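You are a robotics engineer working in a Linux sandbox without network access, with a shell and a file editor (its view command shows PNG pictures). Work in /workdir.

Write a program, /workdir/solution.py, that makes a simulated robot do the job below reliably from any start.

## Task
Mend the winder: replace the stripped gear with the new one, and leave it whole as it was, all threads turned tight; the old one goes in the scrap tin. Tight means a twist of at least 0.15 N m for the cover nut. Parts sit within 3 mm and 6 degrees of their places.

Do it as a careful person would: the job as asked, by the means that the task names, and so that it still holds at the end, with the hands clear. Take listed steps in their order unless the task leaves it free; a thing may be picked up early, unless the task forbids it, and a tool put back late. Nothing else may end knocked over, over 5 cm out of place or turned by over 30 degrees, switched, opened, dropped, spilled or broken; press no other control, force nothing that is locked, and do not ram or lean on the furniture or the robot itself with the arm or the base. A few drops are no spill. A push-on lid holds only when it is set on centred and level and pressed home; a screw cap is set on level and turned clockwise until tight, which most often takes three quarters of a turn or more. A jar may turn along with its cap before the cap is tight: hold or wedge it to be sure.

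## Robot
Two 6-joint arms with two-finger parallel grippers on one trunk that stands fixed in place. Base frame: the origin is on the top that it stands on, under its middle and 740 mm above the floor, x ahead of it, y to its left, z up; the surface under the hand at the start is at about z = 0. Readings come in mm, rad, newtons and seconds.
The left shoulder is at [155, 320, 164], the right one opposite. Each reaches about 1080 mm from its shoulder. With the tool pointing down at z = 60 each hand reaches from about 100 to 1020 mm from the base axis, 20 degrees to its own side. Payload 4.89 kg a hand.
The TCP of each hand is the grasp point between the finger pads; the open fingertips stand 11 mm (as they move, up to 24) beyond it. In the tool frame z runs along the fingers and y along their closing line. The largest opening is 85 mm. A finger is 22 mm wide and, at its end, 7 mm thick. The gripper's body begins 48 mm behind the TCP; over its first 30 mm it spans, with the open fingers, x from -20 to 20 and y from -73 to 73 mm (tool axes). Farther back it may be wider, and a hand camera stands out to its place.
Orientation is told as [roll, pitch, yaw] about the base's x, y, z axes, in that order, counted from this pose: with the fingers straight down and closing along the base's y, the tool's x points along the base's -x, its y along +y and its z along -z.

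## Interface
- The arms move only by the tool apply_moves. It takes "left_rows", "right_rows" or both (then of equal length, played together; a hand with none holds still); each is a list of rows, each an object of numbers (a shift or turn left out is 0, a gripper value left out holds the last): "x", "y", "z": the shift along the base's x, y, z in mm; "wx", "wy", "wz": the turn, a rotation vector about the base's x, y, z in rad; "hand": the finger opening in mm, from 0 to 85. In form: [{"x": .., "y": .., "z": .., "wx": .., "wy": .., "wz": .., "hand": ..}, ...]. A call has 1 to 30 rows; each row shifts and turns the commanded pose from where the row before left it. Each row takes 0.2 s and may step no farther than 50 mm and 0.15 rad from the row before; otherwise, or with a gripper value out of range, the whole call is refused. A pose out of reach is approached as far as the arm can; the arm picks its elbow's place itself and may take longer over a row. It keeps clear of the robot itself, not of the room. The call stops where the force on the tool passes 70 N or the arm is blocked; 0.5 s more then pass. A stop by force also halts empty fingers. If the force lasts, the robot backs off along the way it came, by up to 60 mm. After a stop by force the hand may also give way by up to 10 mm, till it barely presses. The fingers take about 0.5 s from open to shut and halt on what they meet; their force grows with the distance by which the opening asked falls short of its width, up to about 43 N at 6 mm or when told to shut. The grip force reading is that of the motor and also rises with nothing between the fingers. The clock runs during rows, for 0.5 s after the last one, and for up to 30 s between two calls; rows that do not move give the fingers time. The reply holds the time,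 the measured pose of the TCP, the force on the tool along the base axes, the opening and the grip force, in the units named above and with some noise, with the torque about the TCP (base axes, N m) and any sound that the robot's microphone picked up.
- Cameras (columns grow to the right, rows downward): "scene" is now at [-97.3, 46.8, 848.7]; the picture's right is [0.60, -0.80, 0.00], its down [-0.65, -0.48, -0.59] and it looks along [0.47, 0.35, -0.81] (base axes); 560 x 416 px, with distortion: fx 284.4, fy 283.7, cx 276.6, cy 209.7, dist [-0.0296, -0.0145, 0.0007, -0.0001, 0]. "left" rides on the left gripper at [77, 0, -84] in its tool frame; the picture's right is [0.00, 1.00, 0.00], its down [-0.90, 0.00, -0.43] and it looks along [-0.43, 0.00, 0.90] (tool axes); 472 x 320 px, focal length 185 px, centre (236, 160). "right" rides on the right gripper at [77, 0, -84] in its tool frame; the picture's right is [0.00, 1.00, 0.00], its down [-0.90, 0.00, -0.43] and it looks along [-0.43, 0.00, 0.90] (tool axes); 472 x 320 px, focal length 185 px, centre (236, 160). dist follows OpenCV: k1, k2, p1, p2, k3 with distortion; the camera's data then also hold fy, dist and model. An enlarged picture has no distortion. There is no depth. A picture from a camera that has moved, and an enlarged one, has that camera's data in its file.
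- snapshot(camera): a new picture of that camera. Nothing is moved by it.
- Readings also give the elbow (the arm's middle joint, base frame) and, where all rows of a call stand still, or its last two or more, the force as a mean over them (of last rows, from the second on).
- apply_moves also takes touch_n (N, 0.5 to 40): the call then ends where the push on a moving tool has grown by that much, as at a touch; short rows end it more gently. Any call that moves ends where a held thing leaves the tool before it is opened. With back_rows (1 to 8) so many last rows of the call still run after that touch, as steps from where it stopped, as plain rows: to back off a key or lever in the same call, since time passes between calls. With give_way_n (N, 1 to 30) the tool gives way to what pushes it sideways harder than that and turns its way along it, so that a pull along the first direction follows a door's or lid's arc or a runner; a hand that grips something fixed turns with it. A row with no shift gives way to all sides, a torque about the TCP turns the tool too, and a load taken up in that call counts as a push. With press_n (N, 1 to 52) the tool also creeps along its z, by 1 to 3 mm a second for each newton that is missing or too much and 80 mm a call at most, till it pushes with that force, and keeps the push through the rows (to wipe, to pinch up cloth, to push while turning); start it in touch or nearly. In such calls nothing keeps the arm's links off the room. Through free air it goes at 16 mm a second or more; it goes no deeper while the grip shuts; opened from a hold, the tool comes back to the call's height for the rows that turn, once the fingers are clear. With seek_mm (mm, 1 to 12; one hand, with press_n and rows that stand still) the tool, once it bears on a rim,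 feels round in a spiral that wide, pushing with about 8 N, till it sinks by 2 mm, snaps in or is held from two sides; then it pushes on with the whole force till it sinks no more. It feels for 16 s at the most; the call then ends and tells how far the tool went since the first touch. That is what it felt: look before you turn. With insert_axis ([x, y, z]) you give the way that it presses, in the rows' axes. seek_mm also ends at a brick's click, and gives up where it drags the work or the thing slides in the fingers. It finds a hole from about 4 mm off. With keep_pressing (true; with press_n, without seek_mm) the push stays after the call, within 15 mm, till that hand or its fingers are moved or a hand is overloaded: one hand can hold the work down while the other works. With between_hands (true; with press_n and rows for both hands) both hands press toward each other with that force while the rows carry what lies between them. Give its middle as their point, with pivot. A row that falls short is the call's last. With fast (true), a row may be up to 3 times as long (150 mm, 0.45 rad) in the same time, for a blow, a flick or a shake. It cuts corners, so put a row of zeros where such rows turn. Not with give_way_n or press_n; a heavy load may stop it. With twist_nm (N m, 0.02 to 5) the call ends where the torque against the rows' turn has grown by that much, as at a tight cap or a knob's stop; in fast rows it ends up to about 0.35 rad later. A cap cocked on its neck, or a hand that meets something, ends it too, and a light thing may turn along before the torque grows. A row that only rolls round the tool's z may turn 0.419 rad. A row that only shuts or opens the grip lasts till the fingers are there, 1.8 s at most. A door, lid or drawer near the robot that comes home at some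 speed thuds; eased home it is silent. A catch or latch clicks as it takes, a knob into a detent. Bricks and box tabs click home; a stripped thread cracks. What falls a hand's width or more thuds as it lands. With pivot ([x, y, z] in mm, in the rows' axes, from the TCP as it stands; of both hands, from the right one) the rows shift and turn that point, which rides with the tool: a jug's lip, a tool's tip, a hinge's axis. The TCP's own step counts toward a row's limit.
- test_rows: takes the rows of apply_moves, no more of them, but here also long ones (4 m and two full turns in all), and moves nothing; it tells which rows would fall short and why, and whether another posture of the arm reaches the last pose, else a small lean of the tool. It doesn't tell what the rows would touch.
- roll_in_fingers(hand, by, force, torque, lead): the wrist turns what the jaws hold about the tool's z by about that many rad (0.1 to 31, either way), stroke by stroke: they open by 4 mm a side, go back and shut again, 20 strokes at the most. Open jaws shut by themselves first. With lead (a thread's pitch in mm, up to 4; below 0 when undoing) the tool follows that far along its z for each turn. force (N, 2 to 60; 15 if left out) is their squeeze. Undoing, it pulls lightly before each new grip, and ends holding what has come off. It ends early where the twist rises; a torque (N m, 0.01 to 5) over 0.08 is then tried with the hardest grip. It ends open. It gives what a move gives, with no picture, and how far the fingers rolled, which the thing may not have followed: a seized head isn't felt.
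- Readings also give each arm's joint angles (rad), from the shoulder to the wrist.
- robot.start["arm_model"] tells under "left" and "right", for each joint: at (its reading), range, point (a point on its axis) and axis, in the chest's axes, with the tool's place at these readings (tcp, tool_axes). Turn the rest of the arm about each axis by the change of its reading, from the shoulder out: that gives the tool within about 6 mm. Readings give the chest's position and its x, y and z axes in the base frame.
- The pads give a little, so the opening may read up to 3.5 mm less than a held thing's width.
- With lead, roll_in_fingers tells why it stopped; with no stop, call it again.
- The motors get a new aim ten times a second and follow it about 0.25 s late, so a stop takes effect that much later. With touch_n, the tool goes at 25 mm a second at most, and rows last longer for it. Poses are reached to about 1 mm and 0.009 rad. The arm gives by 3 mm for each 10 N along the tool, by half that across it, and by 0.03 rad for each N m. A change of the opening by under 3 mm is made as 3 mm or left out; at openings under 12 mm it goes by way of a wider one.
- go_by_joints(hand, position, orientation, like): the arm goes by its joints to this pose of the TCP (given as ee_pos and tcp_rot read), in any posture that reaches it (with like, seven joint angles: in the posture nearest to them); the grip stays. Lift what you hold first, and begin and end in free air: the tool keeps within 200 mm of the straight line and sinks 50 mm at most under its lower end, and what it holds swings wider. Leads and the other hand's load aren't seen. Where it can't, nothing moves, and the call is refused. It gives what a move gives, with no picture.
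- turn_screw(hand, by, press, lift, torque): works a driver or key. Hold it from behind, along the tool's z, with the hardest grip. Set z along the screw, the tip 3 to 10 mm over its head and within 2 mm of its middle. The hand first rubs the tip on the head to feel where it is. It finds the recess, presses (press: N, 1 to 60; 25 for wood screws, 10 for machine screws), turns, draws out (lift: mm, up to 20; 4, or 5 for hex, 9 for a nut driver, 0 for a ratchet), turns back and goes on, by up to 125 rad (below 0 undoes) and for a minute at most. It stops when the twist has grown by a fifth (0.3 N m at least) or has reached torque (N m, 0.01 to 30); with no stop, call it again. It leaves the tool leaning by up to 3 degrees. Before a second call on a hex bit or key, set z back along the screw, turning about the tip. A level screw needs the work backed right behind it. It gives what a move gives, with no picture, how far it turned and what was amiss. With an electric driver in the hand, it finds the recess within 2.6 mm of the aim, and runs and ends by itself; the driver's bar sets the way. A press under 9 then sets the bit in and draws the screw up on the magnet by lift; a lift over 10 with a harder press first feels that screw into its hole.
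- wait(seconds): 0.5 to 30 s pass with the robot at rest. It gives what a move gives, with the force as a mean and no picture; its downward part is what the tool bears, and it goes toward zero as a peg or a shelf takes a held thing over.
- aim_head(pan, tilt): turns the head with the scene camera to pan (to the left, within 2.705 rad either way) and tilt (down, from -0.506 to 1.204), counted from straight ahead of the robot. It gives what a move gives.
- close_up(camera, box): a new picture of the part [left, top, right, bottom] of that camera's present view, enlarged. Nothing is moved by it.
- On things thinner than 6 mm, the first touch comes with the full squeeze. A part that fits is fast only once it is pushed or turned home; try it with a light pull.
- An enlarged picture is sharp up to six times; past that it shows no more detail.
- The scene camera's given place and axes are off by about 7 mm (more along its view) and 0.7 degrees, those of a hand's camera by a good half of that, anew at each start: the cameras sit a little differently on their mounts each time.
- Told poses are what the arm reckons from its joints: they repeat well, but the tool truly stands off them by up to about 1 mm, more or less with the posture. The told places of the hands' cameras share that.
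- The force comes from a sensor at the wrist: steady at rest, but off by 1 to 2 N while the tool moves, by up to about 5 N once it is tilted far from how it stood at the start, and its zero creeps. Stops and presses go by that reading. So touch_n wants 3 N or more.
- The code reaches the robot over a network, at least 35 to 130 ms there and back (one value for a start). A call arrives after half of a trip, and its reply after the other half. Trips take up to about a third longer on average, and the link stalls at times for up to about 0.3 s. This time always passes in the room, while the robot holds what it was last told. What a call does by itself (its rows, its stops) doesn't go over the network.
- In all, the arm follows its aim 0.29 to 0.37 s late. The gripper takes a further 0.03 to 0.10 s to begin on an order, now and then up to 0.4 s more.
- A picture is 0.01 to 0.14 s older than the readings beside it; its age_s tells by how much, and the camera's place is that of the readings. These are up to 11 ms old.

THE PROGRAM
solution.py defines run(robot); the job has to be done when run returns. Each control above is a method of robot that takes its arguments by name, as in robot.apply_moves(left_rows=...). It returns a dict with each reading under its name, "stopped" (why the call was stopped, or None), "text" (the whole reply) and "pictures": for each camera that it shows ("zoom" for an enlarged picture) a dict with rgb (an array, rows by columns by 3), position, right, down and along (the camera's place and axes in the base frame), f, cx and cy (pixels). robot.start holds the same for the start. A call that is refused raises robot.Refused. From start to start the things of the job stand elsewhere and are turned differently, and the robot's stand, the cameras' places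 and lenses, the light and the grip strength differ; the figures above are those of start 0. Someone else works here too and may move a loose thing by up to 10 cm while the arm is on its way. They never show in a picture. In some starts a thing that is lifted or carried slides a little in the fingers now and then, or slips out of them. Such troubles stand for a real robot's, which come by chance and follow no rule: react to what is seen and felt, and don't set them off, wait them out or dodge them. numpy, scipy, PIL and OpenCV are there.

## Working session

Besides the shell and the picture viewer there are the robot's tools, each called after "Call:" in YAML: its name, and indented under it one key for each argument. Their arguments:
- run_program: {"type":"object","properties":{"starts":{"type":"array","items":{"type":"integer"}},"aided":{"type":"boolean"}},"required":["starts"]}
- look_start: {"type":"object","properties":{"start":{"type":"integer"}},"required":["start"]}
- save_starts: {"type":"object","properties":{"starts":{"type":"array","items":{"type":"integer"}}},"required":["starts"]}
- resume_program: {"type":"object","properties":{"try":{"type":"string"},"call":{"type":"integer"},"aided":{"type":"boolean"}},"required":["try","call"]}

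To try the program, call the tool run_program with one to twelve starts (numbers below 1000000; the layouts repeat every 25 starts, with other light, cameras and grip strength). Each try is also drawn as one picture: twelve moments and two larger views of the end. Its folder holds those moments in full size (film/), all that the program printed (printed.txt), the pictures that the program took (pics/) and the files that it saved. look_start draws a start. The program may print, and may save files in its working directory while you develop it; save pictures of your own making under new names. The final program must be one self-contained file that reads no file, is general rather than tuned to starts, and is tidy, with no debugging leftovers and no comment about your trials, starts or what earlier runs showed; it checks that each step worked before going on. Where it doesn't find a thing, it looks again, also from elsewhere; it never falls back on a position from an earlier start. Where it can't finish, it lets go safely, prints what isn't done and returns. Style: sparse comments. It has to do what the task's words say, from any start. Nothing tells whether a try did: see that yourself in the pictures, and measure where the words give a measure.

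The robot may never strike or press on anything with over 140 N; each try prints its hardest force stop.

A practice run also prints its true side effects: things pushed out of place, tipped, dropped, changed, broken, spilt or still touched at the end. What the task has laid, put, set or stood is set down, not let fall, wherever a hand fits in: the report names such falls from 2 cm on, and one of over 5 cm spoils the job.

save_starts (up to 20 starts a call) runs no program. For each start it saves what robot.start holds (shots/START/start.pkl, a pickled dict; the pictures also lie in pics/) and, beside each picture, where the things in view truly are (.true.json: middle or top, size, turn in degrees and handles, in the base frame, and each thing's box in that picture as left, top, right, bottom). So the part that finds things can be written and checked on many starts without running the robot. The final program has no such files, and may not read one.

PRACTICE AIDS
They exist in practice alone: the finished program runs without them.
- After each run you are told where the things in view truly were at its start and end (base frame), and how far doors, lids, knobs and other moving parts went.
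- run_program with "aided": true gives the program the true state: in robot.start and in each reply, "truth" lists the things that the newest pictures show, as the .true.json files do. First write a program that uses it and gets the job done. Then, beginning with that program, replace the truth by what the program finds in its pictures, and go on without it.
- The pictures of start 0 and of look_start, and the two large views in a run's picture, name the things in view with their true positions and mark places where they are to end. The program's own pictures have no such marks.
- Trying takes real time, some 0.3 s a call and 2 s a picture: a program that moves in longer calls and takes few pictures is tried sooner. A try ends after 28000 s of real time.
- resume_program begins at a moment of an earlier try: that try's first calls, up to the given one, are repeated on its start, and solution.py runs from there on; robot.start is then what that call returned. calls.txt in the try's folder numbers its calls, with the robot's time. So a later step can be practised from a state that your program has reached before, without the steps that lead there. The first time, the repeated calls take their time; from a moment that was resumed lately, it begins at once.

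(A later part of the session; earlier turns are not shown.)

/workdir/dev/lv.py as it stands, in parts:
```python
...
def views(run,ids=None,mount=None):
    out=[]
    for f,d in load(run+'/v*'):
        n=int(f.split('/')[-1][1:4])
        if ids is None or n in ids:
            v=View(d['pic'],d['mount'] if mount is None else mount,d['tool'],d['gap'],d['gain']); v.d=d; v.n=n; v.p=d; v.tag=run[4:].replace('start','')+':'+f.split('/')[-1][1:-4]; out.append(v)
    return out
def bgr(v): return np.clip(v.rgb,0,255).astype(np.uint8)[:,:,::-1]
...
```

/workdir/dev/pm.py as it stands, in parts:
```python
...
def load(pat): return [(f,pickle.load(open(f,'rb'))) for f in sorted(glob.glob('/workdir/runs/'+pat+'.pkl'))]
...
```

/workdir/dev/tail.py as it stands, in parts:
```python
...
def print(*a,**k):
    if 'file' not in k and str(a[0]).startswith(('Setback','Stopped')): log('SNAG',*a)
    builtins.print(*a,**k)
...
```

Call:
run_program:
  starts: [50,51,53,55,56,58,61,62,65,66,68,70]
  aided: true

```text
start 50: the program ran to its end; ended at 609 s after 510 calls; force stops 0; side effects: none; picture: runs/018_start50/film.png
truly, at the start (base frame, mm): crank wheel middle [310.0, 170.0, 46.0], turned -90.0 degrees; spindle pinion middle [310.0, 290.0, 43.0], turned -90.0 degrees; gear middle [363.0, 36.0, 11.0], turned 36.0 degrees; gear cover middle [310.0, 267.0, 55.0], turned -90.0 degrees; cover nut middle [256.0, 250.0, 58.0], turned -90.0 degrees; cover nut middle [364.0, 250.0, 58.0], turned -90.0 degrees; winding core middle [310.0, 290.0, 91.0], turned -90.0 degrees; stripped gear middle [310.0, 250.0, 31.0], turned -90.0 degrees; scrap tin top [346.0, 542.0, 4.0], turned -62.0 degrees; scrap tin middle [346.0, 542.0, 12.0], turned -62.0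 degrees; leaflet middle [632.0, 275.0, 133.0], turned -92.0 degrees; practice yarn middle [690.0, 600.0, 44.0], turned -76.0 degrees; ball winder middle [310.0, 235.0, 55.0], turned -90.0 degrees
truly, at the end (base frame, mm): crank wheel middle [310.0, 170.0, 46.0], turned -90.0 degrees; spindle pinion middle [310.0, 290.0, 43.0], turned -90.0 degrees; gear middle [363.0, 36.0, 11.0], turned 36.0 degrees; gear cover middle [310.0, 267.0, 55.0], turned -90.0 degrees; cover nut middle [256.0, 250.0, 58.0], turned -90.0 degrees; cover nut middle [404.0, 252.0, 10.0], turned 101.0 degrees; winding core middle [449.0, 410.0, 39.0], turned 91.0 degrees; stripped gear middle [310.0, 250.0, 31.0], turned -90.0 degrees; scrap tin top [346.0, 542.0, 4.0], turned -62.0 degrees; leaflet middle [632.0, 275.0, 133.0], turned -92.0 degrees; ball winder middle [310.0, 235.0, 55.0], turned -90.0 degrees; spares box middle [690.0, -320.0, 60.0], turned -93.0 degrees; scrap tin middle [346.0, 542.0, 12.0], turned -62.0 degrees
Setback: the core left the fingers.
Setback: the core does not stay upright.
Setback: the fingers did not get the core.
Setback: the nut left the fingers.
The winder is mended.
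t 609.3 real 2388 tests 243 views 78

start 51: the program ran to its end; ended at 297 s after 191 calls; force stops 0; side effects: none; picture: runs/018_start51/film.png
truly, at the start (base frame, mm): crank wheel middle [310.0, 120.0, 46.0], turned -90.0 degrees; spindle pinion middle [310.0, 240.0, 43.0], turned -90.0 degrees; gear middle [452.0, 129.0, 11.0], turned -147.0 degrees; gear cover middle [310.0, 218.0, 55.0], turned -90.0 degrees; cover nut middle [256.0, 200.0, 58.0], turned -90.0 degrees; cover nut middle [364.0, 200.0, 58.0], turned -90.0 degrees; winding core middle [310.0, 240.0, 91.0], turned -90.0 degrees; stripped gear middle [310.0, 200.0, 31.0], turned -90.0 degrees; scrap tin top [315.0, 507.0, 4.0], turned -118.0 degrees; leaflet middle [639.0, 132.0, 133.0], turned -88.0 degrees; practice yarn middle [690.0, 550.0, 44.0], turned -76.0 degrees; scrap tin middle [315.0, 507.0, 12.0], turned -118.0 degrees; spares box middle [690.0, 740.0, 60.0], turned -86.0 degrees
truly, at the end (base frame, mm): crank wheel middle [310.0, 120.0, 46.0], turned -90.0 degrees; gear middle [452.0, 129.0, 11.0], turned -147.0 degrees; gear cover middle [310.0, 218.0, 55.0], turned -90.0 degrees; cover nut middle [256.0, 200.0, 58.0], turned -90.0 degrees; cover nut middle [450.0, 260.0, 10.0], turned -113.0 degrees; winding core middle [450.0, 400.0, 39.0], turned -70.0 degrees; scrap tin top [315.0, 507.0, 4.0], turned -118.0 degrees; leaflet middle [639.0, 132.0, 133.0], turned -88.0 degrees; ball winder middle [310.0, 185.0, 55.0], turned -90.0 degrees; scrap tin middle [315.0, 507.0, 12.0], turned -118.0 degrees; practice yarn middle [690.0, 550.0, 44.0], turned -76.0 degrees; spares box middle [690.0, -370.0, 60.0], turned -93.0 degrees
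Setback: the core left the fingers.
Setback: the nut left the fingers.
The winder is mended.
t 296.7 real 1352 tests 41 views 44

start 53: the program ran to its end; ended at 292 s after 182 calls; force stops 0; side effects: none; picture: runs/018_start53/film.png
truly, at the start (base frame, mm): crank wheel middle [310.0, 120.0, 46.0], turned -90.0 degrees; gear middle [172.0, 91.0, 11.0], turned 41.0 degrees; gear cover middle [310.0, 217.0, 55.0], turned -90.0 degrees; cover nut middle [256.0, 200.0, 58.0], turned -90.0 degrees; cover nut middle [364.0, 200.0, 58.0], turned -90.0 degrees; winding core middle [310.0, 240.0, 91.0], turned -90.0 degrees; scrap tin top [411.0, 450.0, 4.0], turned -61.0 degrees; leaflet middle [626.0, 176.0, 133.0], turned -89.0 degrees; practice yarn middle [690.0, 550.0, 44.0], turned -76.0 degrees; spares box middle [690.0, 740.0, 60.0], turned -86.0 degrees; scrap tin middle [411.0, 450.0, 12.0], turned -61.0 degrees; ball winder middle [310.0, 185.0, 55.0], turned -90.0 degrees
truly, at the end (base frame, mm): crank wheel middle [310.0, 120.0, 46.0], turned -90.0 degrees; spindle pinion middle [310.0, 240.0, 43.0], turned -90.0 degrees; gear middle [172.0, 91.0, 11.0], turned 41.0 degrees; gear cover middle [310.0, 217.0, 55.0], turned -90.0 degrees; cover nut middle [256.0, 200.0, 58.0], turned -90.0 degrees; cover nut middle [472.0, 59.0, 10.0], turned 166.0 degrees; winding core middle [311.0, -79.0, 39.0], turned -137.0 degrees; scrap tin top [411.0, 450.0, 4.0], turned -61.0 degrees; leaflet middle [626.0, 176.0, 133.0], turned -89.0 degrees; ball winder middle [310.0, 185.0, 55.0], turned -90.0 degrees; spares box middle [690.0, -370.0, 60.0], turned -93.0 degrees
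Setback: the core left the fingers.
Setback: the nut left the fingers.
The winder is mended.
t 292.3 real 1344 tests 39 views 42

start 55: the program ran to its end; ended at 355 s after 297 calls; force stops 0; side effects: none; picture: runs/018_start55/film.png
truly, at the start (base frame, mm): crank wheel middle [310.0, 70.0, 46.0], turned -90.0 degrees; gear middle [181.0, -79.0, 11.0], turned 135.0 degrees; gear cover middle [310.0, 167.0, 55.0], turned -90.0 degrees; cover nut middle [256.0, 150.0, 58.0], turned -90.0 degrees; cover nut middle [364.0, 150.0, 58.0], turned -90.0 degrees; winding core middle [310.0, 190.0, 91.0], turned -90.0 degrees; stripped gear middle [310.0, 150.0, 31.0], turned -90.0 degrees; scrap tin top [365.0, 361.0, 4.0], turned -83.0 degrees; ball winder middle [310.0, 135.0, 55.0], turned -90.0 degrees; practice yarn middle [690.0, 500.0, 44.0], turned -76.0 degrees; spares box middle [690.0, 690.0, 60.0], turned -86.0 degrees; leaflet middle [634.0, 183.0, 133.0], turned -88.0 degrees; scrap tin middle [365.0, 361.0, 12.0], turned -83.0 degrees
truly, at the end (base frame, mm): crank wheel middle [310.0, 70.0, 46.0], turned -90.0 degrees; spindle pinion middle [310.0, 190.0, 43.0], turned -90.0 degrees; gear middle [181.0, -79.0, 11.0], turned 135.0 degrees; gear cover middle [310.0, 167.0, 55.0], turned -90.0 degrees; cover nut middle [256.0, 150.0, 58.0], turned -90.0 degrees; cover nut middle [453.0, 248.0, 10.0], turned -23.0 degrees; winding core middle [131.0, 29.0, 39.0], turned -76.0 degrees; scrap tin top [365.0, 361.0, 4.0], turned -83.0 degrees; leaflet middle [634.0, 183.0, 133.0], turned -88.0 degrees; scrap tin middle [365.0, 361.0, 12.0], turned -83.0 degrees; ball winder middle [310.0, 135.0, 55.0], turned -90.0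 degrees; practice yarn middle [690.0, 500.0, 44.0], turned -76.0 degrees; spares box middle [690.0, -420.0, 60.0], turned -93.0 degrees
Setback: the core left the fingers.
Setback: the nut left the fingers.
The winder is mended.
t 355.1 real 1607 tests 124 views 50

start 56: the program ran to its end; ended at 283 s after 209 calls; force stops 0; side effects: none; picture: runs/018_start56/film.png
truly, at the start (base frame, mm): crank wheel middle [310.0, 120.0, 46.0], turned -90.0 degrees; spindle pinion middle [310.0, 240.0, 43.0], turned -90.0 degrees; gear middle [117.0, 106.0, 11.0], turned 65.0 degrees; gear cover middle [310.0, 217.0, 55.0], turned -90.0 degrees; cover nut middle [256.0, 200.0, 58.0], turned -90.0 degrees; cover nut middle [364.0, 200.0, 58.0], turned -90.0 degrees; winding core middle [310.0, 240.0, 91.0], turned -90.0 degrees; stripped gear middle [310.0, 200.0, 31.0], turned -90.0 degrees; leaflet middle [606.0, 177.0, 133.0], turned -82.0 degrees; ball winder middle [310.0, 185.0, 55.0], turned -90.0 degrees; practice yarn middle [690.0, 550.0, 44.0], turned -76.0 degrees; spares box middle [690.0, 740.0, 60.0], turned -86.0 degrees; scrap tin middle [255.0, 501.0, 12.0], turned -85.0 degrees
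truly, at the end (base frame, mm): crank wheel middle [310.0, 120.0, 46.0], turned -90.0 degrees; spindle pinion middle [310.0, 240.0, 43.0], turned -90.0 degrees; gear middle [117.0, 106.0, 11.0], turned 65.0 degrees; gear cover middle [310.0, 218.0, 55.0], turned -90.0 degrees; cover nut middle [256.0, 200.0, 58.0], turned -90.0 degrees; cover nut middle [434.0, 185.0, 10.0], turned 118.0 degrees; winding core middle [429.0, 480.0, 39.0], turned 131.0 degrees; stripped gear middle [310.0, 200.0, 31.0], turned -90.0 degrees; scrap tin top [255.0, 501.0, 4.0], turned -85.0 degrees; leaflet middle [606.0, 177.0, 133.0], turned -82.0 degrees; ball winder middle [310.0, 185.0, 55.0], turned -90.0 degrees; spares box middle [690.0, -370.0, 60.0], turned -93.0 degrees
Setback: the core left the fingers.
Setback: the nut left the fingers.
The winder is mended.
t 283.4 real 1245 tests 67 views 42

start 58: the program ran to its end; ended at 344 s after 224 calls; force stops 0; side effects: none; picture: runs/018_start58/film.png
truly, at the start (base frame, mm): crank wheel middle [310.0, 170.0, 46.0], turned -90.0 degrees; spindle pinion middle [310.0, 290.0, 43.0], turned -90.0 degrees; gear middle [277.0, 18.0, 11.0], turned -109.0 degrees; gear cover middle [310.0, 267.0, 55.0], turned -90.0 degrees; cover nut middle [256.0, 250.0, 58.0], turned -90.0 degrees; cover nut middle [364.0, 250.0, 58.0], turned -90.0 degrees; winding core middle [310.0, 290.0, 91.0], turned -90.0 degrees; stripped gear middle [310.0, 250.0, 31.0], turned -90.0 degrees; ball winder middle [310.0, 235.0, 55.0], turned -90.0 degrees; practice yarn middle [690.0, 600.0, 44.0], turned -76.0 degrees; leaflet middle [575.0, 261.0, 133.0], turned -70.0 degrees; scrap tin middle [274.0, 520.0,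 12.0], turned -80.0 degrees; spares box middle [690.0, 790.0, 60.0], turned -86.0 degrees
truly, at the end (base frame, mm): crank wheel middle [310.0, 170.0, 46.0], turned -90.0 degrees; spindle pinion middle [310.0, 290.0, 43.0], turned -90.0 degrees; gear middle [277.0, 18.0, 11.0], turned -109.0 degrees; gear cover middle [310.0, 267.0, 55.0], turned -90.0 degrees; cover nut middle [256.0, 250.0, 58.0], turned -90.0 degrees; cover nut middle [470.0, 89.0, 10.0], turned 100.0 degrees; winding core middle [431.0, 590.0, 39.0], turned -139.0 degrees; stripped gear middle [310.0, 250.0, 31.0], turned -90.0 degrees; scrap tin top [274.0, 520.0, 4.0], turned -80.0 degrees; leaflet middle [575.0, 261.0, 133.0], turned -70.0 degrees; ball winder middle [310.0, 235.0, 55.0], turned -90.0 degrees; spares box middle [690.0, -320.0, 60.0], turned -93.0 degrees
Setback: the core left the fingers.
Setback: the core is stuck.
Setback: the nut left the fingers.
The winder is mended.
t 344.0 real 1560 tests 48 views 50

start 61: the program ran to its end; ended at 1961 s after 2132 calls; force stops 0; side effects: none; picture: runs/018_start61/film.png
truly, at the start (base frame, mm): crank wheel middle [310.0, 170.0, 46.0], turned -90.0 degrees; gear middle [319.0, 34.0, 11.0], turned 54.0 degrees; gear cover middle [310.0, 267.0, 55.0], turned -90.0 degrees; cover nut middle [256.0, 250.0, 58.0], turned -90.0 degrees; cover nut middle [364.0, 250.0, 58.0], turned -90.0 degrees; winding core middle [310.0, 290.0, 91.0], turned -90.0 degrees; stripped gear middle [310.0, 250.0, 31.0], turned -90.0 degrees; scrap tin top [389.0, 516.0, 4.0], turned -88.0 degrees; leaflet middle [585.0, 102.0, 133.0], turned -74.0 degrees; scrap tin middle [389.0, 516.0, 12.0], turned -88.0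 degrees; ball winder middle [310.0, 235.0, 55.0], turned -90.0 degrees
truly, at the end (base frame, mm): crank wheel middle [310.0, 170.0, 46.0], turned -90.0 degrees; spindle pinion middle [310.0, 290.0, 43.0], turned -90.0 degrees; gear middle [319.0, 34.0, 11.0], turned 54.0 degrees; gear cover middle [310.0, 267.0, 55.0], turned -90.0 degrees; cover nut middle [256.0, 250.0, 58.0], turned -90.0 degrees; cover nut middle [364.0, 250.0, 58.0], turned -90.0 degrees; winding core middle [141.0, 167.0, 21.0], turned 22.0 degrees; stripped gear middle [310.0, 250.0, 31.0], turned -90.0 degrees; scrap tin top [389.0, 516.0, 4.0], turned -88.0 degrees; ball winder middle [310.0, 235.0, 55.0], turned -90.0 degrees; spares box middle [690.0, -320.0, 60.0], turned -93.0 degrees
Setback: the core left the fingers.
Setback: the core does not stay upright.
Setback: the core does not stay upright.
Setback: the core does not stay upright.
Setback: the core does not stay upright.
Setback: the core does not stay upright.
Setback: the core does not stay upright.
Setback: the core does not stay upright.
Stopped, because the core does not stay upright. Not done: take the core off; take the first nut off.
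t 1960.6 real 7116 tests 1219 views 265

start 62: the program ran to its end; ended at 265 s after 167 calls; force stops 0; side effects: none; picture: runs/018_start62/film.png
truly, at the start (base frame, mm): crank wheel middle [260.0, 170.0, 46.0], turned -90.0 degrees; gear middle [359.0, 36.0, 11.0], turned -49.0 degrees; gear cover middle [260.0, 267.0, 55.0], turned -90.0 degrees; cover nut middle [206.0, 250.0, 58.0], turned -90.0 degrees; cover nut middle [314.0, 250.0, 58.0], turned -90.0 degrees; winding core middle [260.0, 290.0, 91.0], turned -90.0 degrees; scrap tin top [263.0, 483.0, 4.0], turned -98.0 degrees; leaflet middle [564.0, 282.0, 133.0], turned -92.0 degrees; scrap tin middle [263.0, 483.0, 12.0], turned -98.0 degrees; practice yarn middle [640.0, 600.0, 44.0], turned -76.0 degrees; spares box middle [640.0, -320.0, 60.0], turned -93.0 degrees
truly, at the end (base frame, mm): crank wheel middle [260.0, 170.0, 46.0], turned -90.0 degrees; spindle pinion middle [260.0, 290.0, 43.0], turned -90.0 degrees; gear middle [359.0, 36.0, 11.0], turned -49.0 degrees; gear cover middle [260.0, 268.0, 55.0], turned -90.0 degrees; cover nut middle [206.0, 250.0, 58.0], turned -90.0 degrees; cover nut middle [401.0, 250.0, 10.0], turned 123.0 degrees; winding core middle [400.0, 451.0, 39.0], turned -91.0 degrees; scrap tin top [263.0, 483.0, 4.0], turned -98.0 degrees; leaflet middle [564.0, 282.0, 133.0], turned -92.0 degrees; ball winder middle [260.0, 236.0, 55.0], turned -90.0 degrees; spares box middle [640.0, -320.0, 60.0], turned -93.0 degrees; scrap tin middle [263.0, 483.0, 12.0], turned -98.0 degrees
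Setback: the core left the fingers.
Setback: the nut left the fingers.
The winder is mended.
t 265.4 real 1237 tests 33 views 38

start 65: the program ran to its end; ended at 291 s after 2633 calls; force stops 0; side effects: none; picture: runs/018_start65/film.png
truly, at the start (base frame, mm): crank wheel middle [310.0, 120.0, 46.0], turned -90.0 degrees; spindle pinion middle [310.0, 240.0, 43.0], turned -90.0 degrees; gear middle [429.0, 72.0, 11.0], turned -74.0 degrees; gear cover middle [310.0, 218.0, 55.0], turned -90.0 degrees; cover nut middle [256.0, 200.0, 58.0], turned -90.0 degrees; cover nut middle [364.0, 200.0, 58.0], turned -90.0 degrees; winding core middle [310.0, 240.0, 91.0], turned -90.0 degrees; stripped gear middle [310.0, 200.0, 31.0], turned -90.0 degrees; scrap tin top [293.0, 491.0, 4.0], turned -54.0 degrees; ball winder middle [310.0, 185.0, 55.0], turned -90.0 degrees; scrap tin middle [293.0, 491.0, 12.0], turned -54.0 degrees; leaflet middle [581.0, 263.0, 133.0], turned -90.0 degrees; practice yarn middle [690.0, 550.0, 44.0], turned -76.0 degrees
truly, at the end (base frame, mm): crank wheel middle [310.0, 120.0, 46.0], turned -90.0 degrees; spindle pinion middle [310.0, 240.0, 43.0], turned -90.0 degrees; gear middle [429.0, 72.0, 11.0], turned -74.0 degrees; gear cover middle [310.0, 218.0, 55.0], turned -90.0 degrees; cover nut middle [256.0, 200.0, 58.0], turned -90.0 degrees; cover nut middle [364.0, 200.0, 58.0], turned -90.0 degrees; winding core middle [-30.0, 55.0, 21.0], turned -57.0 degrees; stripped gear middle [310.0, 200.0, 31.0], turned -90.0 degrees; scrap tin top [293.0, 491.0, 4.0], turned -54.0 degrees; spares box middle [690.0, -370.0, 60.0], turned -93.0 degrees
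Setback: the core left the fingers.
Setback: the fingers cannot get at the core.
Setback: the fingers cannot get at the core.
Setback: the fingers cannot get at the core.
Setback: the fingers cannot get at the core.
Setback: the fingers cannot get at the core.
Setback: the fingers cannot get at the core.
Setback: the fingers cannot get at the core.
Stopped, because the fingers cannot get at the core. Not done: take the core off; take the first nut off.
t 290.7 real 2424 tests 2555 views 20

start 66: the program ran to its end; ended at 355 s after 231 calls; force stops 1, the hardest at 70 N; side effects: none; picture: runs/018_start66/film.png
truly, at the start (base frame, mm): crank wheel middle [310.0, 120.0, 46.0], turned -90.0 degrees; spindle pinion middle [310.0, 240.0, 43.0], turned -90.0 degrees; gear middle [209.0, -7.0, 11.0], turned -34.0 degrees; gear cover middle [310.0, 218.0, 55.0], turned -90.0 degrees; cover nut middle [256.0, 200.0, 58.0], turned -90.0 degrees; cover nut middle [364.0, 200.0, 58.0], turned -90.0 degrees; winding core middle [310.0, 240.0, 91.0], turned -90.0 degrees; stripped gear middle [310.0, 200.0, 31.0], turned -90.0 degrees; scrap tin top [423.0, 439.0, 4.0], turned -60.0 degrees; leaflet middle [611.0, 93.0, 133.0], turned -83.0 degrees; ball winder middle [310.0, 185.0, 55.0], turned -90.0 degrees; scrap tin middle [423.0, 439.0, 12.0], turned -60.0 degrees; practice yarn middle [690.0, 550.0, 44.0], turned -76.0 degrees
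truly, at the end (base frame, mm): crank wheel middle [308.0, 127.0, 46.0], turned -88.0 degrees; spindle pinion middle [303.0, 247.0, 43.0], turned -88.0 degrees; gear middle [209.0, -7.0, 11.0], turned -34.0 degrees; gear cover middle [304.0, 225.0, 55.0], turned -88.0 degrees; cover nut middle [251.0, 205.0, 58.0], turned -87.0 degrees; cover nut middle [359.0, 210.0, 58.0], turned -87.0 degrees; winding core middle [296.0, 287.0, 39.0], turned 78.0 degrees; stripped gear middle [305.0, 207.0, 31.0], turned -88.0 degrees; scrap tin top [423.0, 439.0, 4.0], turned -60.0 degrees; ball winder middle [306.0, 193.0, 55.0], turned -88.0 degrees; scrap tin middle [423.0, 439.0, 12.0], turned -60.0 degrees; leaflet middle [611.0, 93.0, 133.0], turned -83.0 degrees; spares box middle [690.0, -370.0, 60.0], turned -93.0 degrees
Setback: the core left the fingers.
Setback: the fingers met something over the core.
Setback: the fingers met something over the core.
Setback: the fingers met something over the core.
Setback: the fingers met something over the core.
Setback: the fingers met something over the core.
Setback: the fingers met something over the core.
Setback: the fingers met something over the core.
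Stopped, because the fingers met something over the core. Not done: take the core off; take the first nut off.
t 354.6 real 1741 tests 63 views 55

start 68: the program ran to its end; ended at 959 s after 660 calls; force stops 0; side effects: none; picture: runs/018_start68/film.png
truly, at the start (base frame, mm): crank wheel middle [310.0, 120.0, 46.0], turned -90.0 degrees; spindle pinion middle [310.0, 240.0, 43.0], turned -90.0 degrees; gear middle [191.0, -56.0, 11.0], turned -155.0 degrees; gear cover middle [310.0, 217.0, 55.0], turned -90.0 degrees; cover nut middle [256.0, 200.0, 58.0], turned -90.0 degrees; cover nut middle [364.0, 200.0, 58.0], turned -90.0 degrees; winding core middle [310.0, 240.0, 91.0], turned -90.0 degrees; stripped gear middle [310.0, 200.0, 31.0], turned -90.0 degrees; scrap tin top [429.0, 433.0, 4.0], turned -65.0 degrees; ball winder middle [310.0, 185.0, 55.0], turned -90.0 degrees; leaflet middle [666.0, 156.0, 133.0], turned -91.0 degrees; practice yarn middle [690.0, 550.0, 44.0], turned -76.0 degrees; scrap tin middle [429.0, 433.0, 12.0], turned -65.0 degrees; spares box middle [690.0, 740.0, 60.0], turned -86.0 degrees
truly, at the end (base frame, mm): crank wheel middle [310.0, 120.0, 46.0], turned -90.0 degrees; spindle pinion middle [310.0, 240.0, 43.0], turned -90.0 degrees; gear middle [191.0, -56.0, 11.0], turned -155.0 degrees; gear cover middle [310.0, 217.0, 55.0], turned -90.0 degrees; cover nut middle [256.0, 200.0, 58.0], turned -90.0 degrees; cover nut middle [364.0, 200.0, 58.0], turned -90.0 degrees; winding core middle [509.0, 229.0, 21.0], turned 172.0 degrees; scrap tin top [429.0, 433.0, 4.0], turned -65.0 degrees; leaflet middle [666.0, 156.0, 133.0], turned -91.0 degrees; ball winder middle [310.0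, 185.0, 55.0], turned -90.0 degrees; scrap tin middle [429.0, 433.0, 12.0], turned -65.0 degrees; spares box middle [690.0, -370.0, 60.0], turned -93.0 degrees
Setback: the core left the fingers.
Setback: the fingers met something over the core.
Setback: the fingers met something over the core.
Setback: the fingers met something over the core.
Setback: the fingers met something over the core.
Setback: the core does not stay upright.
Setback: the core does not stay upright.
Setback: the fingers did not get the core.
Stopped, because the fingers did not get the core. Not done: take the core off; take the first nut off.
t 959.2 real 3343 tests 178 views 145

start 70: the program ran to its end; ended at 324 s after 195 calls; force stops 0; side effects: none; picture: runs/018_start70/film.png
truly, at the start (base frame, mm): crank wheel middle [310.0, 120.0, 46.0], turned -90.0 degrees; spindle pinion middle [310.0, 240.0, 43.0], turned -90.0 degrees; gear middle [253.0, -64.0, 11.0], turned 119.0 degrees; gear cover middle [310.0, 218.0, 55.0], turned -90.0 degrees; cover nut middle [256.0, 200.0, 58.0], turned -90.0 degrees; cover nut middle [364.0, 200.0, 58.0], turned -90.0 degrees; winding core middle [310.0, 240.0, 91.0], turned -90.0 degrees; stripped gear middle [310.0, 200.0, 31.0], turned -90.0 degrees; scrap tin top [400.0, 496.0, 4.0], turned -75.0 degrees; scrap tin middle [400.0, 496.0, 12.0], turned -75.0 degrees; ball winder middle [310.0, 185.0, 55.0], turned -90.0 degrees; leaflet middle [630.0, 224.0, 133.0], turned -98.0 degrees
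truly, at the end (base frame, mm): crank wheel middle [310.0, 120.0, 46.0], turned -90.0 degrees; spindle pinion middle [310.0, 240.0, 43.0], turned -90.0 degrees; gear middle [253.0, -64.0, 11.0], turned 119.0 degrees; gear cover middle [310.0, 218.0, 55.0], turned -90.0 degrees; cover nut middle [256.0, 200.0, 58.0], turned -90.0 degrees; cover nut middle [450.0, 302.0, 10.0], turned 107.0 degrees; winding core middle [131.0, 120.0, 39.0], turned -89.0 degrees; scrap tin top [400.0, 496.0, 4.0], turned -75.0 degrees; leaflet middle [630.0, 224.0, 133.0], turned -98.0 degrees; ball winder middle [310.0, 185.0, 55.0], turned -90.0 degrees; scrap tin middle [400.0, 496.0, 12.0], turned -75.0 degrees; spares box middle [690.0, -370.0, 60.0], turned -93.0 degrees; practice yarn middle [690.0, 550.0, 44.0], turned -76.0 degrees
Setback: the core left the fingers.
Setback: the nut left the fingers.
The winder is mended.
t 324.4 real 1462 tests 41 views 44
```

```bash
cd /workdir/runs; f(){ grep -v " mv \|view\|  test\| > \|sil 2\|sight winder" $1/log.txt | cut -c1-170; }; for s in 61 50; do echo "== $s"; f 018_start$s | awk '/DROP/{f=1} f' | grep -v "< hunt\|< locate" | head -16; done; grep "  test" 018_start61/log.txt | cut -c20-150 | sed 's/[0-9]\+/N/g' | sort | uniq -c | sort -rn | head -5
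```

```text
== 61
  48.1 c41 DROP core [170. 166.  88.]
  53.8 c44 SNAG Setback: the core left the fingers.
  83.6 c65       sil 3 0.90 [201. 280.  21.] t101 n 3
  83.6 c65   < examine core True at [197.8 243.2  28.5] y85 t101 ERR [-0.2  1.4  0.2] true y152 t101  
  99.6 c125   < close_on core  at [197.8 243.2  28.5] y65 t101 ERR [-0.2  1.4  0.2] true y152 t101  
 102.0 c126   < pick_up core  at [198.2 243.5  59. ] y65 t101 ERR [ 0.3  1.7 30.7] true y152 t101  
 108.9 c131   < park core  at [149.3 129.8   0. ] y96 t0 ERR [ -51.7 -150.2   18. ] true y152 t101  
 133.6 c149       sil 3 0.91 [151. 168.  21.] t101 n 3
 133.6 c149   < examine core True at [157.  130.8  28.5] y99 t101 ERR [-0.1  0.6  0.2] true y108 t100  
 145.7 c173   < close_on core  at [157.  130.8  28.5] y99 t101 ERR [-0.1  0.6  0.2] true y108 t100  
 148.0 c174   < pick_up core  at [156.9 131.   58.9] y99 t101 ERR [-0.2  0.8 30.6] true y108 t100  
 154.0 c179   < park core  at [149.1 129.9   0. ] y99 t0 ERR [ -1.9 -38.1  18. ] true y108 t100  
 176.9 c197       sil 3 0.91 [143. 167.  21.] t101 n 3
 176.9 c197   < examine core True at [149.4 130.   28.5] y99 t101 ERR [0.2 0.8 0.2] true y108 t100  
 190.0 c222   < close_on core  at [149.4 130.   28.5] y99 t101 ERR [0.2 0.8 0.2] true y108 t100  
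 192.4 c223   < pick_up core  at [148.9 130.2  58.8] y99 t101 ERR [-0.3  1.  30.5] true y108 t100  
== 50
  52.1 c41 DROP core [350. 324.  88.]
  57.1 c44 SNAG Setback: the core left the fingers.
  87.6 c65       sil 3 0.92 [429. 440.  21.] t101 n 3
  87.6 c65   < examine core True at [466.  434.6  28.5] y172 t101 ERR [ 0.1 -0.2  0.2] true y-15 t101  
 103.8 c101   < close_on core  at [466.  434.6  28.5] y172 t101 ERR [ 0.1 -0.2  0.2] true y-15 t101  
 106.3 c102   < pick_up core  at [465.7 434.2  58.3] y172 t101 ERR [-0.3 -0.5 30. ] true y-15 t101  
 112.7 c107   < park core  at [450.9 429.7   0. ] y172 t0 ERR [ 22.9 -10.3  18. ] true y-15 t101  
 138.9 c125       sil 3 0.93 [415. 438.  21.] t101 n 3
 138.9 c125   < examine core True at [451.8 434.2  28.5] y174 t101 ERR [-0.2  0.3  0.2] true y-16 t101  
 155.7 c153   < close_on core  at [451.8 434.2  28.5] y174 t101 ERR [-0.2  0.3  0.2] true y-16 t101  
 158.2 c154   < pick_up core  at [451.3 434.4  58.7] y174 t101 ERR [-0.8  0.5 30.4] true y-16 t101  
 164.7 c159   < park core  at [450.  430.3   0. ] y174 t0 ERR [36.  -7.7 18. ] true y-16 t101  
 189.3 c177       sil 3 0.93 [412. 430.  21.] t101 n 3
 189.3 c177   < examine core True at [449.  425.1  28.5] y172 t101 ERR [ 0.1 -0.4  0.2] true y-15 t101  
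 204.1 c202   < close_on core  at [449.  425.1  28.5] y172 t101 ERR [ 0.1 -0.4  0.2] true y-15 t101  
 206.5 c203   < pick_up core  at [449.  425.1  58.2] y172 t101 ERR [ 0.  -0.4 29.9] true y-15 t101  
     83 test left hand would fall short: row N, N, N, N, N, N, N, N (row N: the arm would meet the robot's body; short by N.N mm and N.N
     67 test left hand would fall short: row N, N, N, N (row N: the arm would meet the robot's body; short by N.N mm and N.N rad; no clea
     53 est left hand would fall short: row N, N, N, N (row N: the arm would meet the robot's body; short by N.N mm and N.N rad; no clear
     52 est left hand would fall short: row N, N, N, N, N, N, N, N (row N: the arm would meet the robot's body; short by N.N mm and N.N
     46 test left hand would fall short: row N, N, N, N, N, N, N (row N: the arm would meet the robot's body; short by N.N mm and N.N ra
```

```bash
cd /workdir/runs; f(){ grep -v " mv \|view\|  test\| > \|sil 2\|sight winder" $1/log.txt | cut -c1-150; }; for s in 66 68 58; do echo "== $s"; f 018_start$s | awk '/DROP/{f=1} f' | grep -v "< hunt\|< locate\|sil 3" | head -14; done; grep -h "row\|stop" 018_start66/log.txt | grep " mv " | grep -v "touch_n" | cut -c1-220 | head -3;  grep "  test" 018_start65/log.txt | cut -c20-150 | sed 's/[0-9]\+/N/g' | sort | uniq -c | sort -rn | head -4
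```

```text
== 66
  48.6 c41 DROP core [243. 195.  88.]
  53.5 c44 SNAG Setback: the core left the fingers.
  82.2 c65   < examine core True at [267.9 289.7  46.8] y-11 t101 ERR [ 1.5 -0.6  0.5] true y166 t100  
  95.8 c70 SNAG Setback: the fingers met something over the core.
 125.7 c91   < examine core True at [267.5 290.6  47.1] y-12 t101 ERR [ 1.1 -0.   0.8] true y166 t101  
 135.5 c96 SNAG Setback: the fingers met something over the core.
 166.3 c117   < examine core True at [267.8 290.8  47.7] y-11 t101 ERR [1.3 0.2 1.4] true y166 t101  
 175.4 c124 SNAG Setback: the fingers met something over the core.
 207.7 c145   < examine core True at [266.7 290.8  47.9] y-10 t101 ERR [ 1.3 -0.1  1.6] true y166 t101  
 222.4 c150 SNAG Setback: the fingers met something over the core.
 254.7 c171   < examine core True at [266.4 291.6  46.9] y-12 t101 ERR [ 0.9 -0.2  0.6] true y166 t101  
 264.8 c178 SNAG Setback: the fingers met something over the core.
 296.9 c199   < examine core True at [266.6 291.2  47.6] y-11 t101 ERR [1.3 0.  1.3] true y166 t101  
 306.9 c203 SNAG Setback: the fingers met something over the core.
== 68
  47.3 c41 DROP core [390. 250.  87.]
  52.3 c44 SNAG Setback: the core left the fingers.
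  79.8 c65   < examine core True at [488.7 295.3  28.5] y-22 t101 ERR [0.3 1.1 0.2] true y147 t101  
  89.6 c69   < close_on core  at [488.7 295.3  28.5] y-22 t101 ERR [0.3 1.1 0.2] true y147 t101  
  92.0 c70   < pick_up core  at [489.4 295.5  59. ] y-22 t101 ERR [ 0.9  1.3 30.6] true y147 t101  
  97.9 c75   < park core  at [490.1 281.2   0. ] y-22 t0 ERR [-33.9   1.2  18. ] true y147 t101  
 120.0 c93   < examine core True at [490.8 282.2  28.5] y-22 t101 ERR [0.3 0.7 0.2] true y148 t100  
 130.1 c97   < close_on core  at [490.8 282.2  28.5] y-22 t101 ERR [0.3 0.7 0.2] true y148 t100  
 132.4 c98   < pick_up core  at [490.3 282.6  58.9] y-22 t101 ERR [-0.2  1.1 30.6] true y148 t100  
 138.1 c103   < park core  at [489.3 261.6   0. ] y-22 t0 ERR [-36.7  -5.4  18. ] true y148 t100  
 160.5 c121   < examine core True at [489.7 263.   28.5] y-23 t101 ERR [0.1 1.3 0.2] true y148 t100  
 168.3 c124 SNAG Setback: the fingers met something over the core.
 199.3 c145   < examine core True at [489.5 262.6  28.5] y-22 t101 ERR [-0.   1.1  0.2] true y148 t100  
 208.7 c149 SNAG Setback: the fingers met something over the core.
== 58
  48.1 c41 DROP core [256. 237.  88.]
  52.8 c44 SNAG Setback: the core left the fingers.
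  80.2 c65   < examine core True at [164.6 396.6  28.5] y14 t101 ERR [-0.2 -0.1  0.2] true y16 t100  
  91.7 c70   < close_on core  at [164.6 396.6  28.5] y14 t101 ERR [-0.2 -0.1  0.2] true y16 t100  
  95.7 c73 SNAG Setback: the core is stuck.
 123.1 c94   < examine core True at [168.9 398.   28.5] y14 t101 ERR [ 0.  -0.4  0.2] true y19 t101  
 133.2 c98   < close_on core  at [168.9 398.   28.5] y14 t101 ERR [ 0.  -0.4  0.2] true y19 t101  
 135.5 c99   < pick_up core  at [168.7 397.5  58.8] y14 t101 ERR [-0.2 -0.9 30.6] true y19 t101  
 145.6 c104   < park core  at [430.  590.3   0. ] y-31 t0 ERR [224.  182.3  18. ] true y19 t101  
 166.1 c122   < examine core True at [430.  589.7   0. ] y-31 t0 ERR [-1.  -0.3  0. ] true y-49 t0  
 166.1 c122 STEP 2 clear_away real 695
 169.4 c126     < sight nut True at [363.6 248.9  48. ] y-0 t0 ERR [-0.4 -1.1 -0. ] true y0 t0 [(0.84, 1.0), (0.71, 0.48)] 
 171.7 c130     < sight nut True at [363.5 249.   48. ] y0 t0 ERR [-0.5 -1.  -0. ] true y0 t0 [(0.82, 1.0), (0.72, 0.48)] 
 172.9 c131   < line_up nut  at [363.5 249.   48. ] y0 t0 ERR [-0.5 -1.  -0. ] true y0 t0  
 214.4 c147       mv l 23  p [319.4, 287.7, 132.8] [-0.531, 0.84, -0.529] F [0.4, -1.5, 0.8] Mz -0.25 g 52.9  row 23 (left hand): the force on the tool passed its limit at 70 ['stops so far: 1, the hardest at 70 N']
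 221.2 c149       mv l 29  p [317.2, 287.6, 117.7] [0.405, -0.571, 2.801] F [0.9, -4.3, 3.8] Mz -0.14 g 42.8  ['stops so far: 1, the hardest at 70 N']
 223.6 c151       mv l 2  p [317.8, 286.4, 114.2] [0.41, -0.565, 2.794] F [4.7, -7.4, -1.8] Mz -0.28 g 42.8  ['stops so far: 1, the hardest at 70 N']
    519 test left hand would fall short: row N, N, N (row N: the arm would meet the robot's body; short by N.N mm and N.N rad; no clear po
    267 test left hand would fall short: row N, N (row N: the arm would meet the robot's body; short by N.N mm and N.N rad; no clear pos
    127 est left hand would fall short: row N, N, N (row N: the arm would meet the robot's body; short by N.N mm and N.N rad; no clear p
    124 test left hand would fall short: row N, N, N, N (row N: the arm would meet the robot's body; short by N.N mm and N.N rad; no clear
```

```bash
cd /workdir/runs; grep " mv " 018_start66/log.txt | awk '$2=="c68"||$2=="c69"||$2=="c70"||$2=="c95"||$2=="c96"||$2=="c123"||$2=="c124"||$2=="c146"||$2=="c147"' | cut -c1-190; echo; grep " mv " 018_start68/log.txt | awk '$2=="c67"||$2=="c69"||$2=="c123"||$2=="c124"||$2=="c149"' | cut -c1-190; echo; grep " mv " 018_start58/log.txt | awk '$2=="c69"||$2=="c70"||$2=="c71"' | cut -c1-220; cd ../dev; python3 - <<'EOF'
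from lv import *
ims=[]
for run,ids in (('018_start66',(13,15,16,17)),('018_start68',(30,31,33,34))):
    vs=views(run,ids); ims.append(np.hstack([cv2.resize(bgr(v),(354,240)) for v in vs]))
cv2.imwrite('/workdir/pics/a.png',np.vstack(ims))
r=pickle.load(open('/workdir/shots/0/start.pkl','rb')); print(r['arm_model']['left'])
EOF
```

```text
  93.5 c68       mv l 13  p [316.7, 285.0, 118.0] [0.414, -0.572, 2.781] F [1.0, -3.2, 5.1] Mz -0.17 g 54.0  
  94.6 c69       mv l 2  p [317.4, 286.2, 117.0] [0.414, -0.573, 2.784] F [-1.0, -3.6, 5.6] Mz -0.09 g 54.0  
  95.8 c70       mv l 16 {'touch_n': 5} p [319.1, 285.4, 112.8] [0.417, -0.567, 2.777] F [4.9, -6.4, -0.2] Mz -0.3 g 54.0  row 3 (left hand): the force on the tool changed by as much as w 
 134.4 c95       mv l 2  p [314.8, 287.7, 118.7] [-0.379, 0.435, -0.297] F [3.2, -4.0, 3.2] Mz -0.2 g 53.5  
 135.5 c96       mv l 16 {'touch_n': 5} p [315.0, 286.9, 117.1] [-0.381, 0.436, -0.295] F [1.3, -5.4, 2.4] Mz -0.13 g 53.5  row 3 (left hand): the force on the tool changed by as much as w 
 174.2 c123       mv l 2  p [320.7, 285.6, 116.1] [-0.461, 0.705, -0.449] F [4.0, -5.5, 2.2] Mz -0.28 g 43.1  
 175.4 c124       mv l 16 {'touch_n': 5} p [320.8, 284.7, 112.3] [-0.464, 0.705, -0.449] F [2.2, -6.3, -1.9] Mz -0.2 g 43.1  row 3 (left hand): the force on the tool changed by as much as w 
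 214.4 c147       mv l 23  p [319.4, 287.7, 132.8] [-0.531, 0.84, -0.529] F [0.4, -1.5, 0.8] Mz -0.25 g 52.9  row 23 (left hand): the force on the tool passed its limit at 70 ['stops so far:

  83.8 c67       mv l 13  p [525.3, 281.1, 98.6] [0.0, 0.002, -0.38] F [0.2, 0.2, 0.6] Mz -0.01 g 53.1  
  89.6 c69       mv l 1  p [525.0, 281.0, 36.2] [0.0, 0.002, -0.382] F [0.2, -0.1, 0.7] Mz 0.0 g 31.9  
 166.3 c123       mv l 21  p [536.3, 238.5, 96.5] [0.457, 0.709, -0.156] F [1.8, 0.9, 1.7] Mz 0.28 g 53.1  
 168.3 c124       mv l 16 {'touch_n': 5} p [536.4, 238.0, 78.5] [0.454, 0.7, -0.161] F [0.4, 1.0, 2.4] Mz 0.18 g 53.1  row 7 (left hand): the force on the tool changed by as much as w 
 208.7 c149       mv l 16 {'touch_n': 5} p [535.5, 237.7, 78.2] [0.452, 0.7, -0.145] F [0.9, 1.4, 1.4] Mz 0.26 g 53.1  row 7 (left hand): the force on the tool changed by as much as w 

  90.0 c69       mv l 2  p [213.1, 408.9, 32.3] [-0.002, 0.747, 0.244] F [-0.7, 0.7, 0.7] Mz 0.15 g 53.2  
  91.7 c70       mv l 1  p [213.1, 408.7, 32.5] [-0.002, 0.748, 0.243] F [-0.3, 0.9, 0.8] Mz 0.13 g 32.4  
  93.1 c71       mv l 8 {'touch_n': 8} p [214.0, 408.5, 39.1] [-0.002, 0.75, 0.248] F [2.0, -1.3, 1.1] Mz 0.26 g 32.4  row 4 (left hand): the force on the tool changed by as much as w 
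{'at': [-0.75712, -0.23457, 0.00017, 1.71479, 1.48091, 1.57097, -0.75608], 'range': [[-2.96706, 2.96706], [-1.65806, 1.95477], [0.0, 0.0], [0.03491, 2.86234], [-1.15192, 4.76475], [-2.96706, 2.96706], [-3.05433, 3.05433]], 'point': [[60.0, 420.0, 0.0], [154.8, 319.7, 0.0], [154.8, 319.7, 0.0], [-7.0, 347.1, 413.4], [276.8, 615.2, 448.9], [364.0, 522.9, 448.9], [436.7, 591.6, 349.0]], 'axis': [[0.0, 0.0, -1.0], [-0.6868, 0.7269, 0.0], [0.0, 0.0, 0.0], [-0.6868, 0.7269, 0.0], [0.6868, -0.7269, 0.0], [0.7269, 0.6868, 0.0008], [-0.0005, -0.0007, 1.0]], 'slides': [False, False, False, False, False, False, False], 'tcp': [436.8, 591.7, 206.9], 'tool_axes': [[-1.0, -0.0009, -0.0005], [-0.0009, 1.0, 0.0007], [0.0005, 0.0007, -1.0]]}
```

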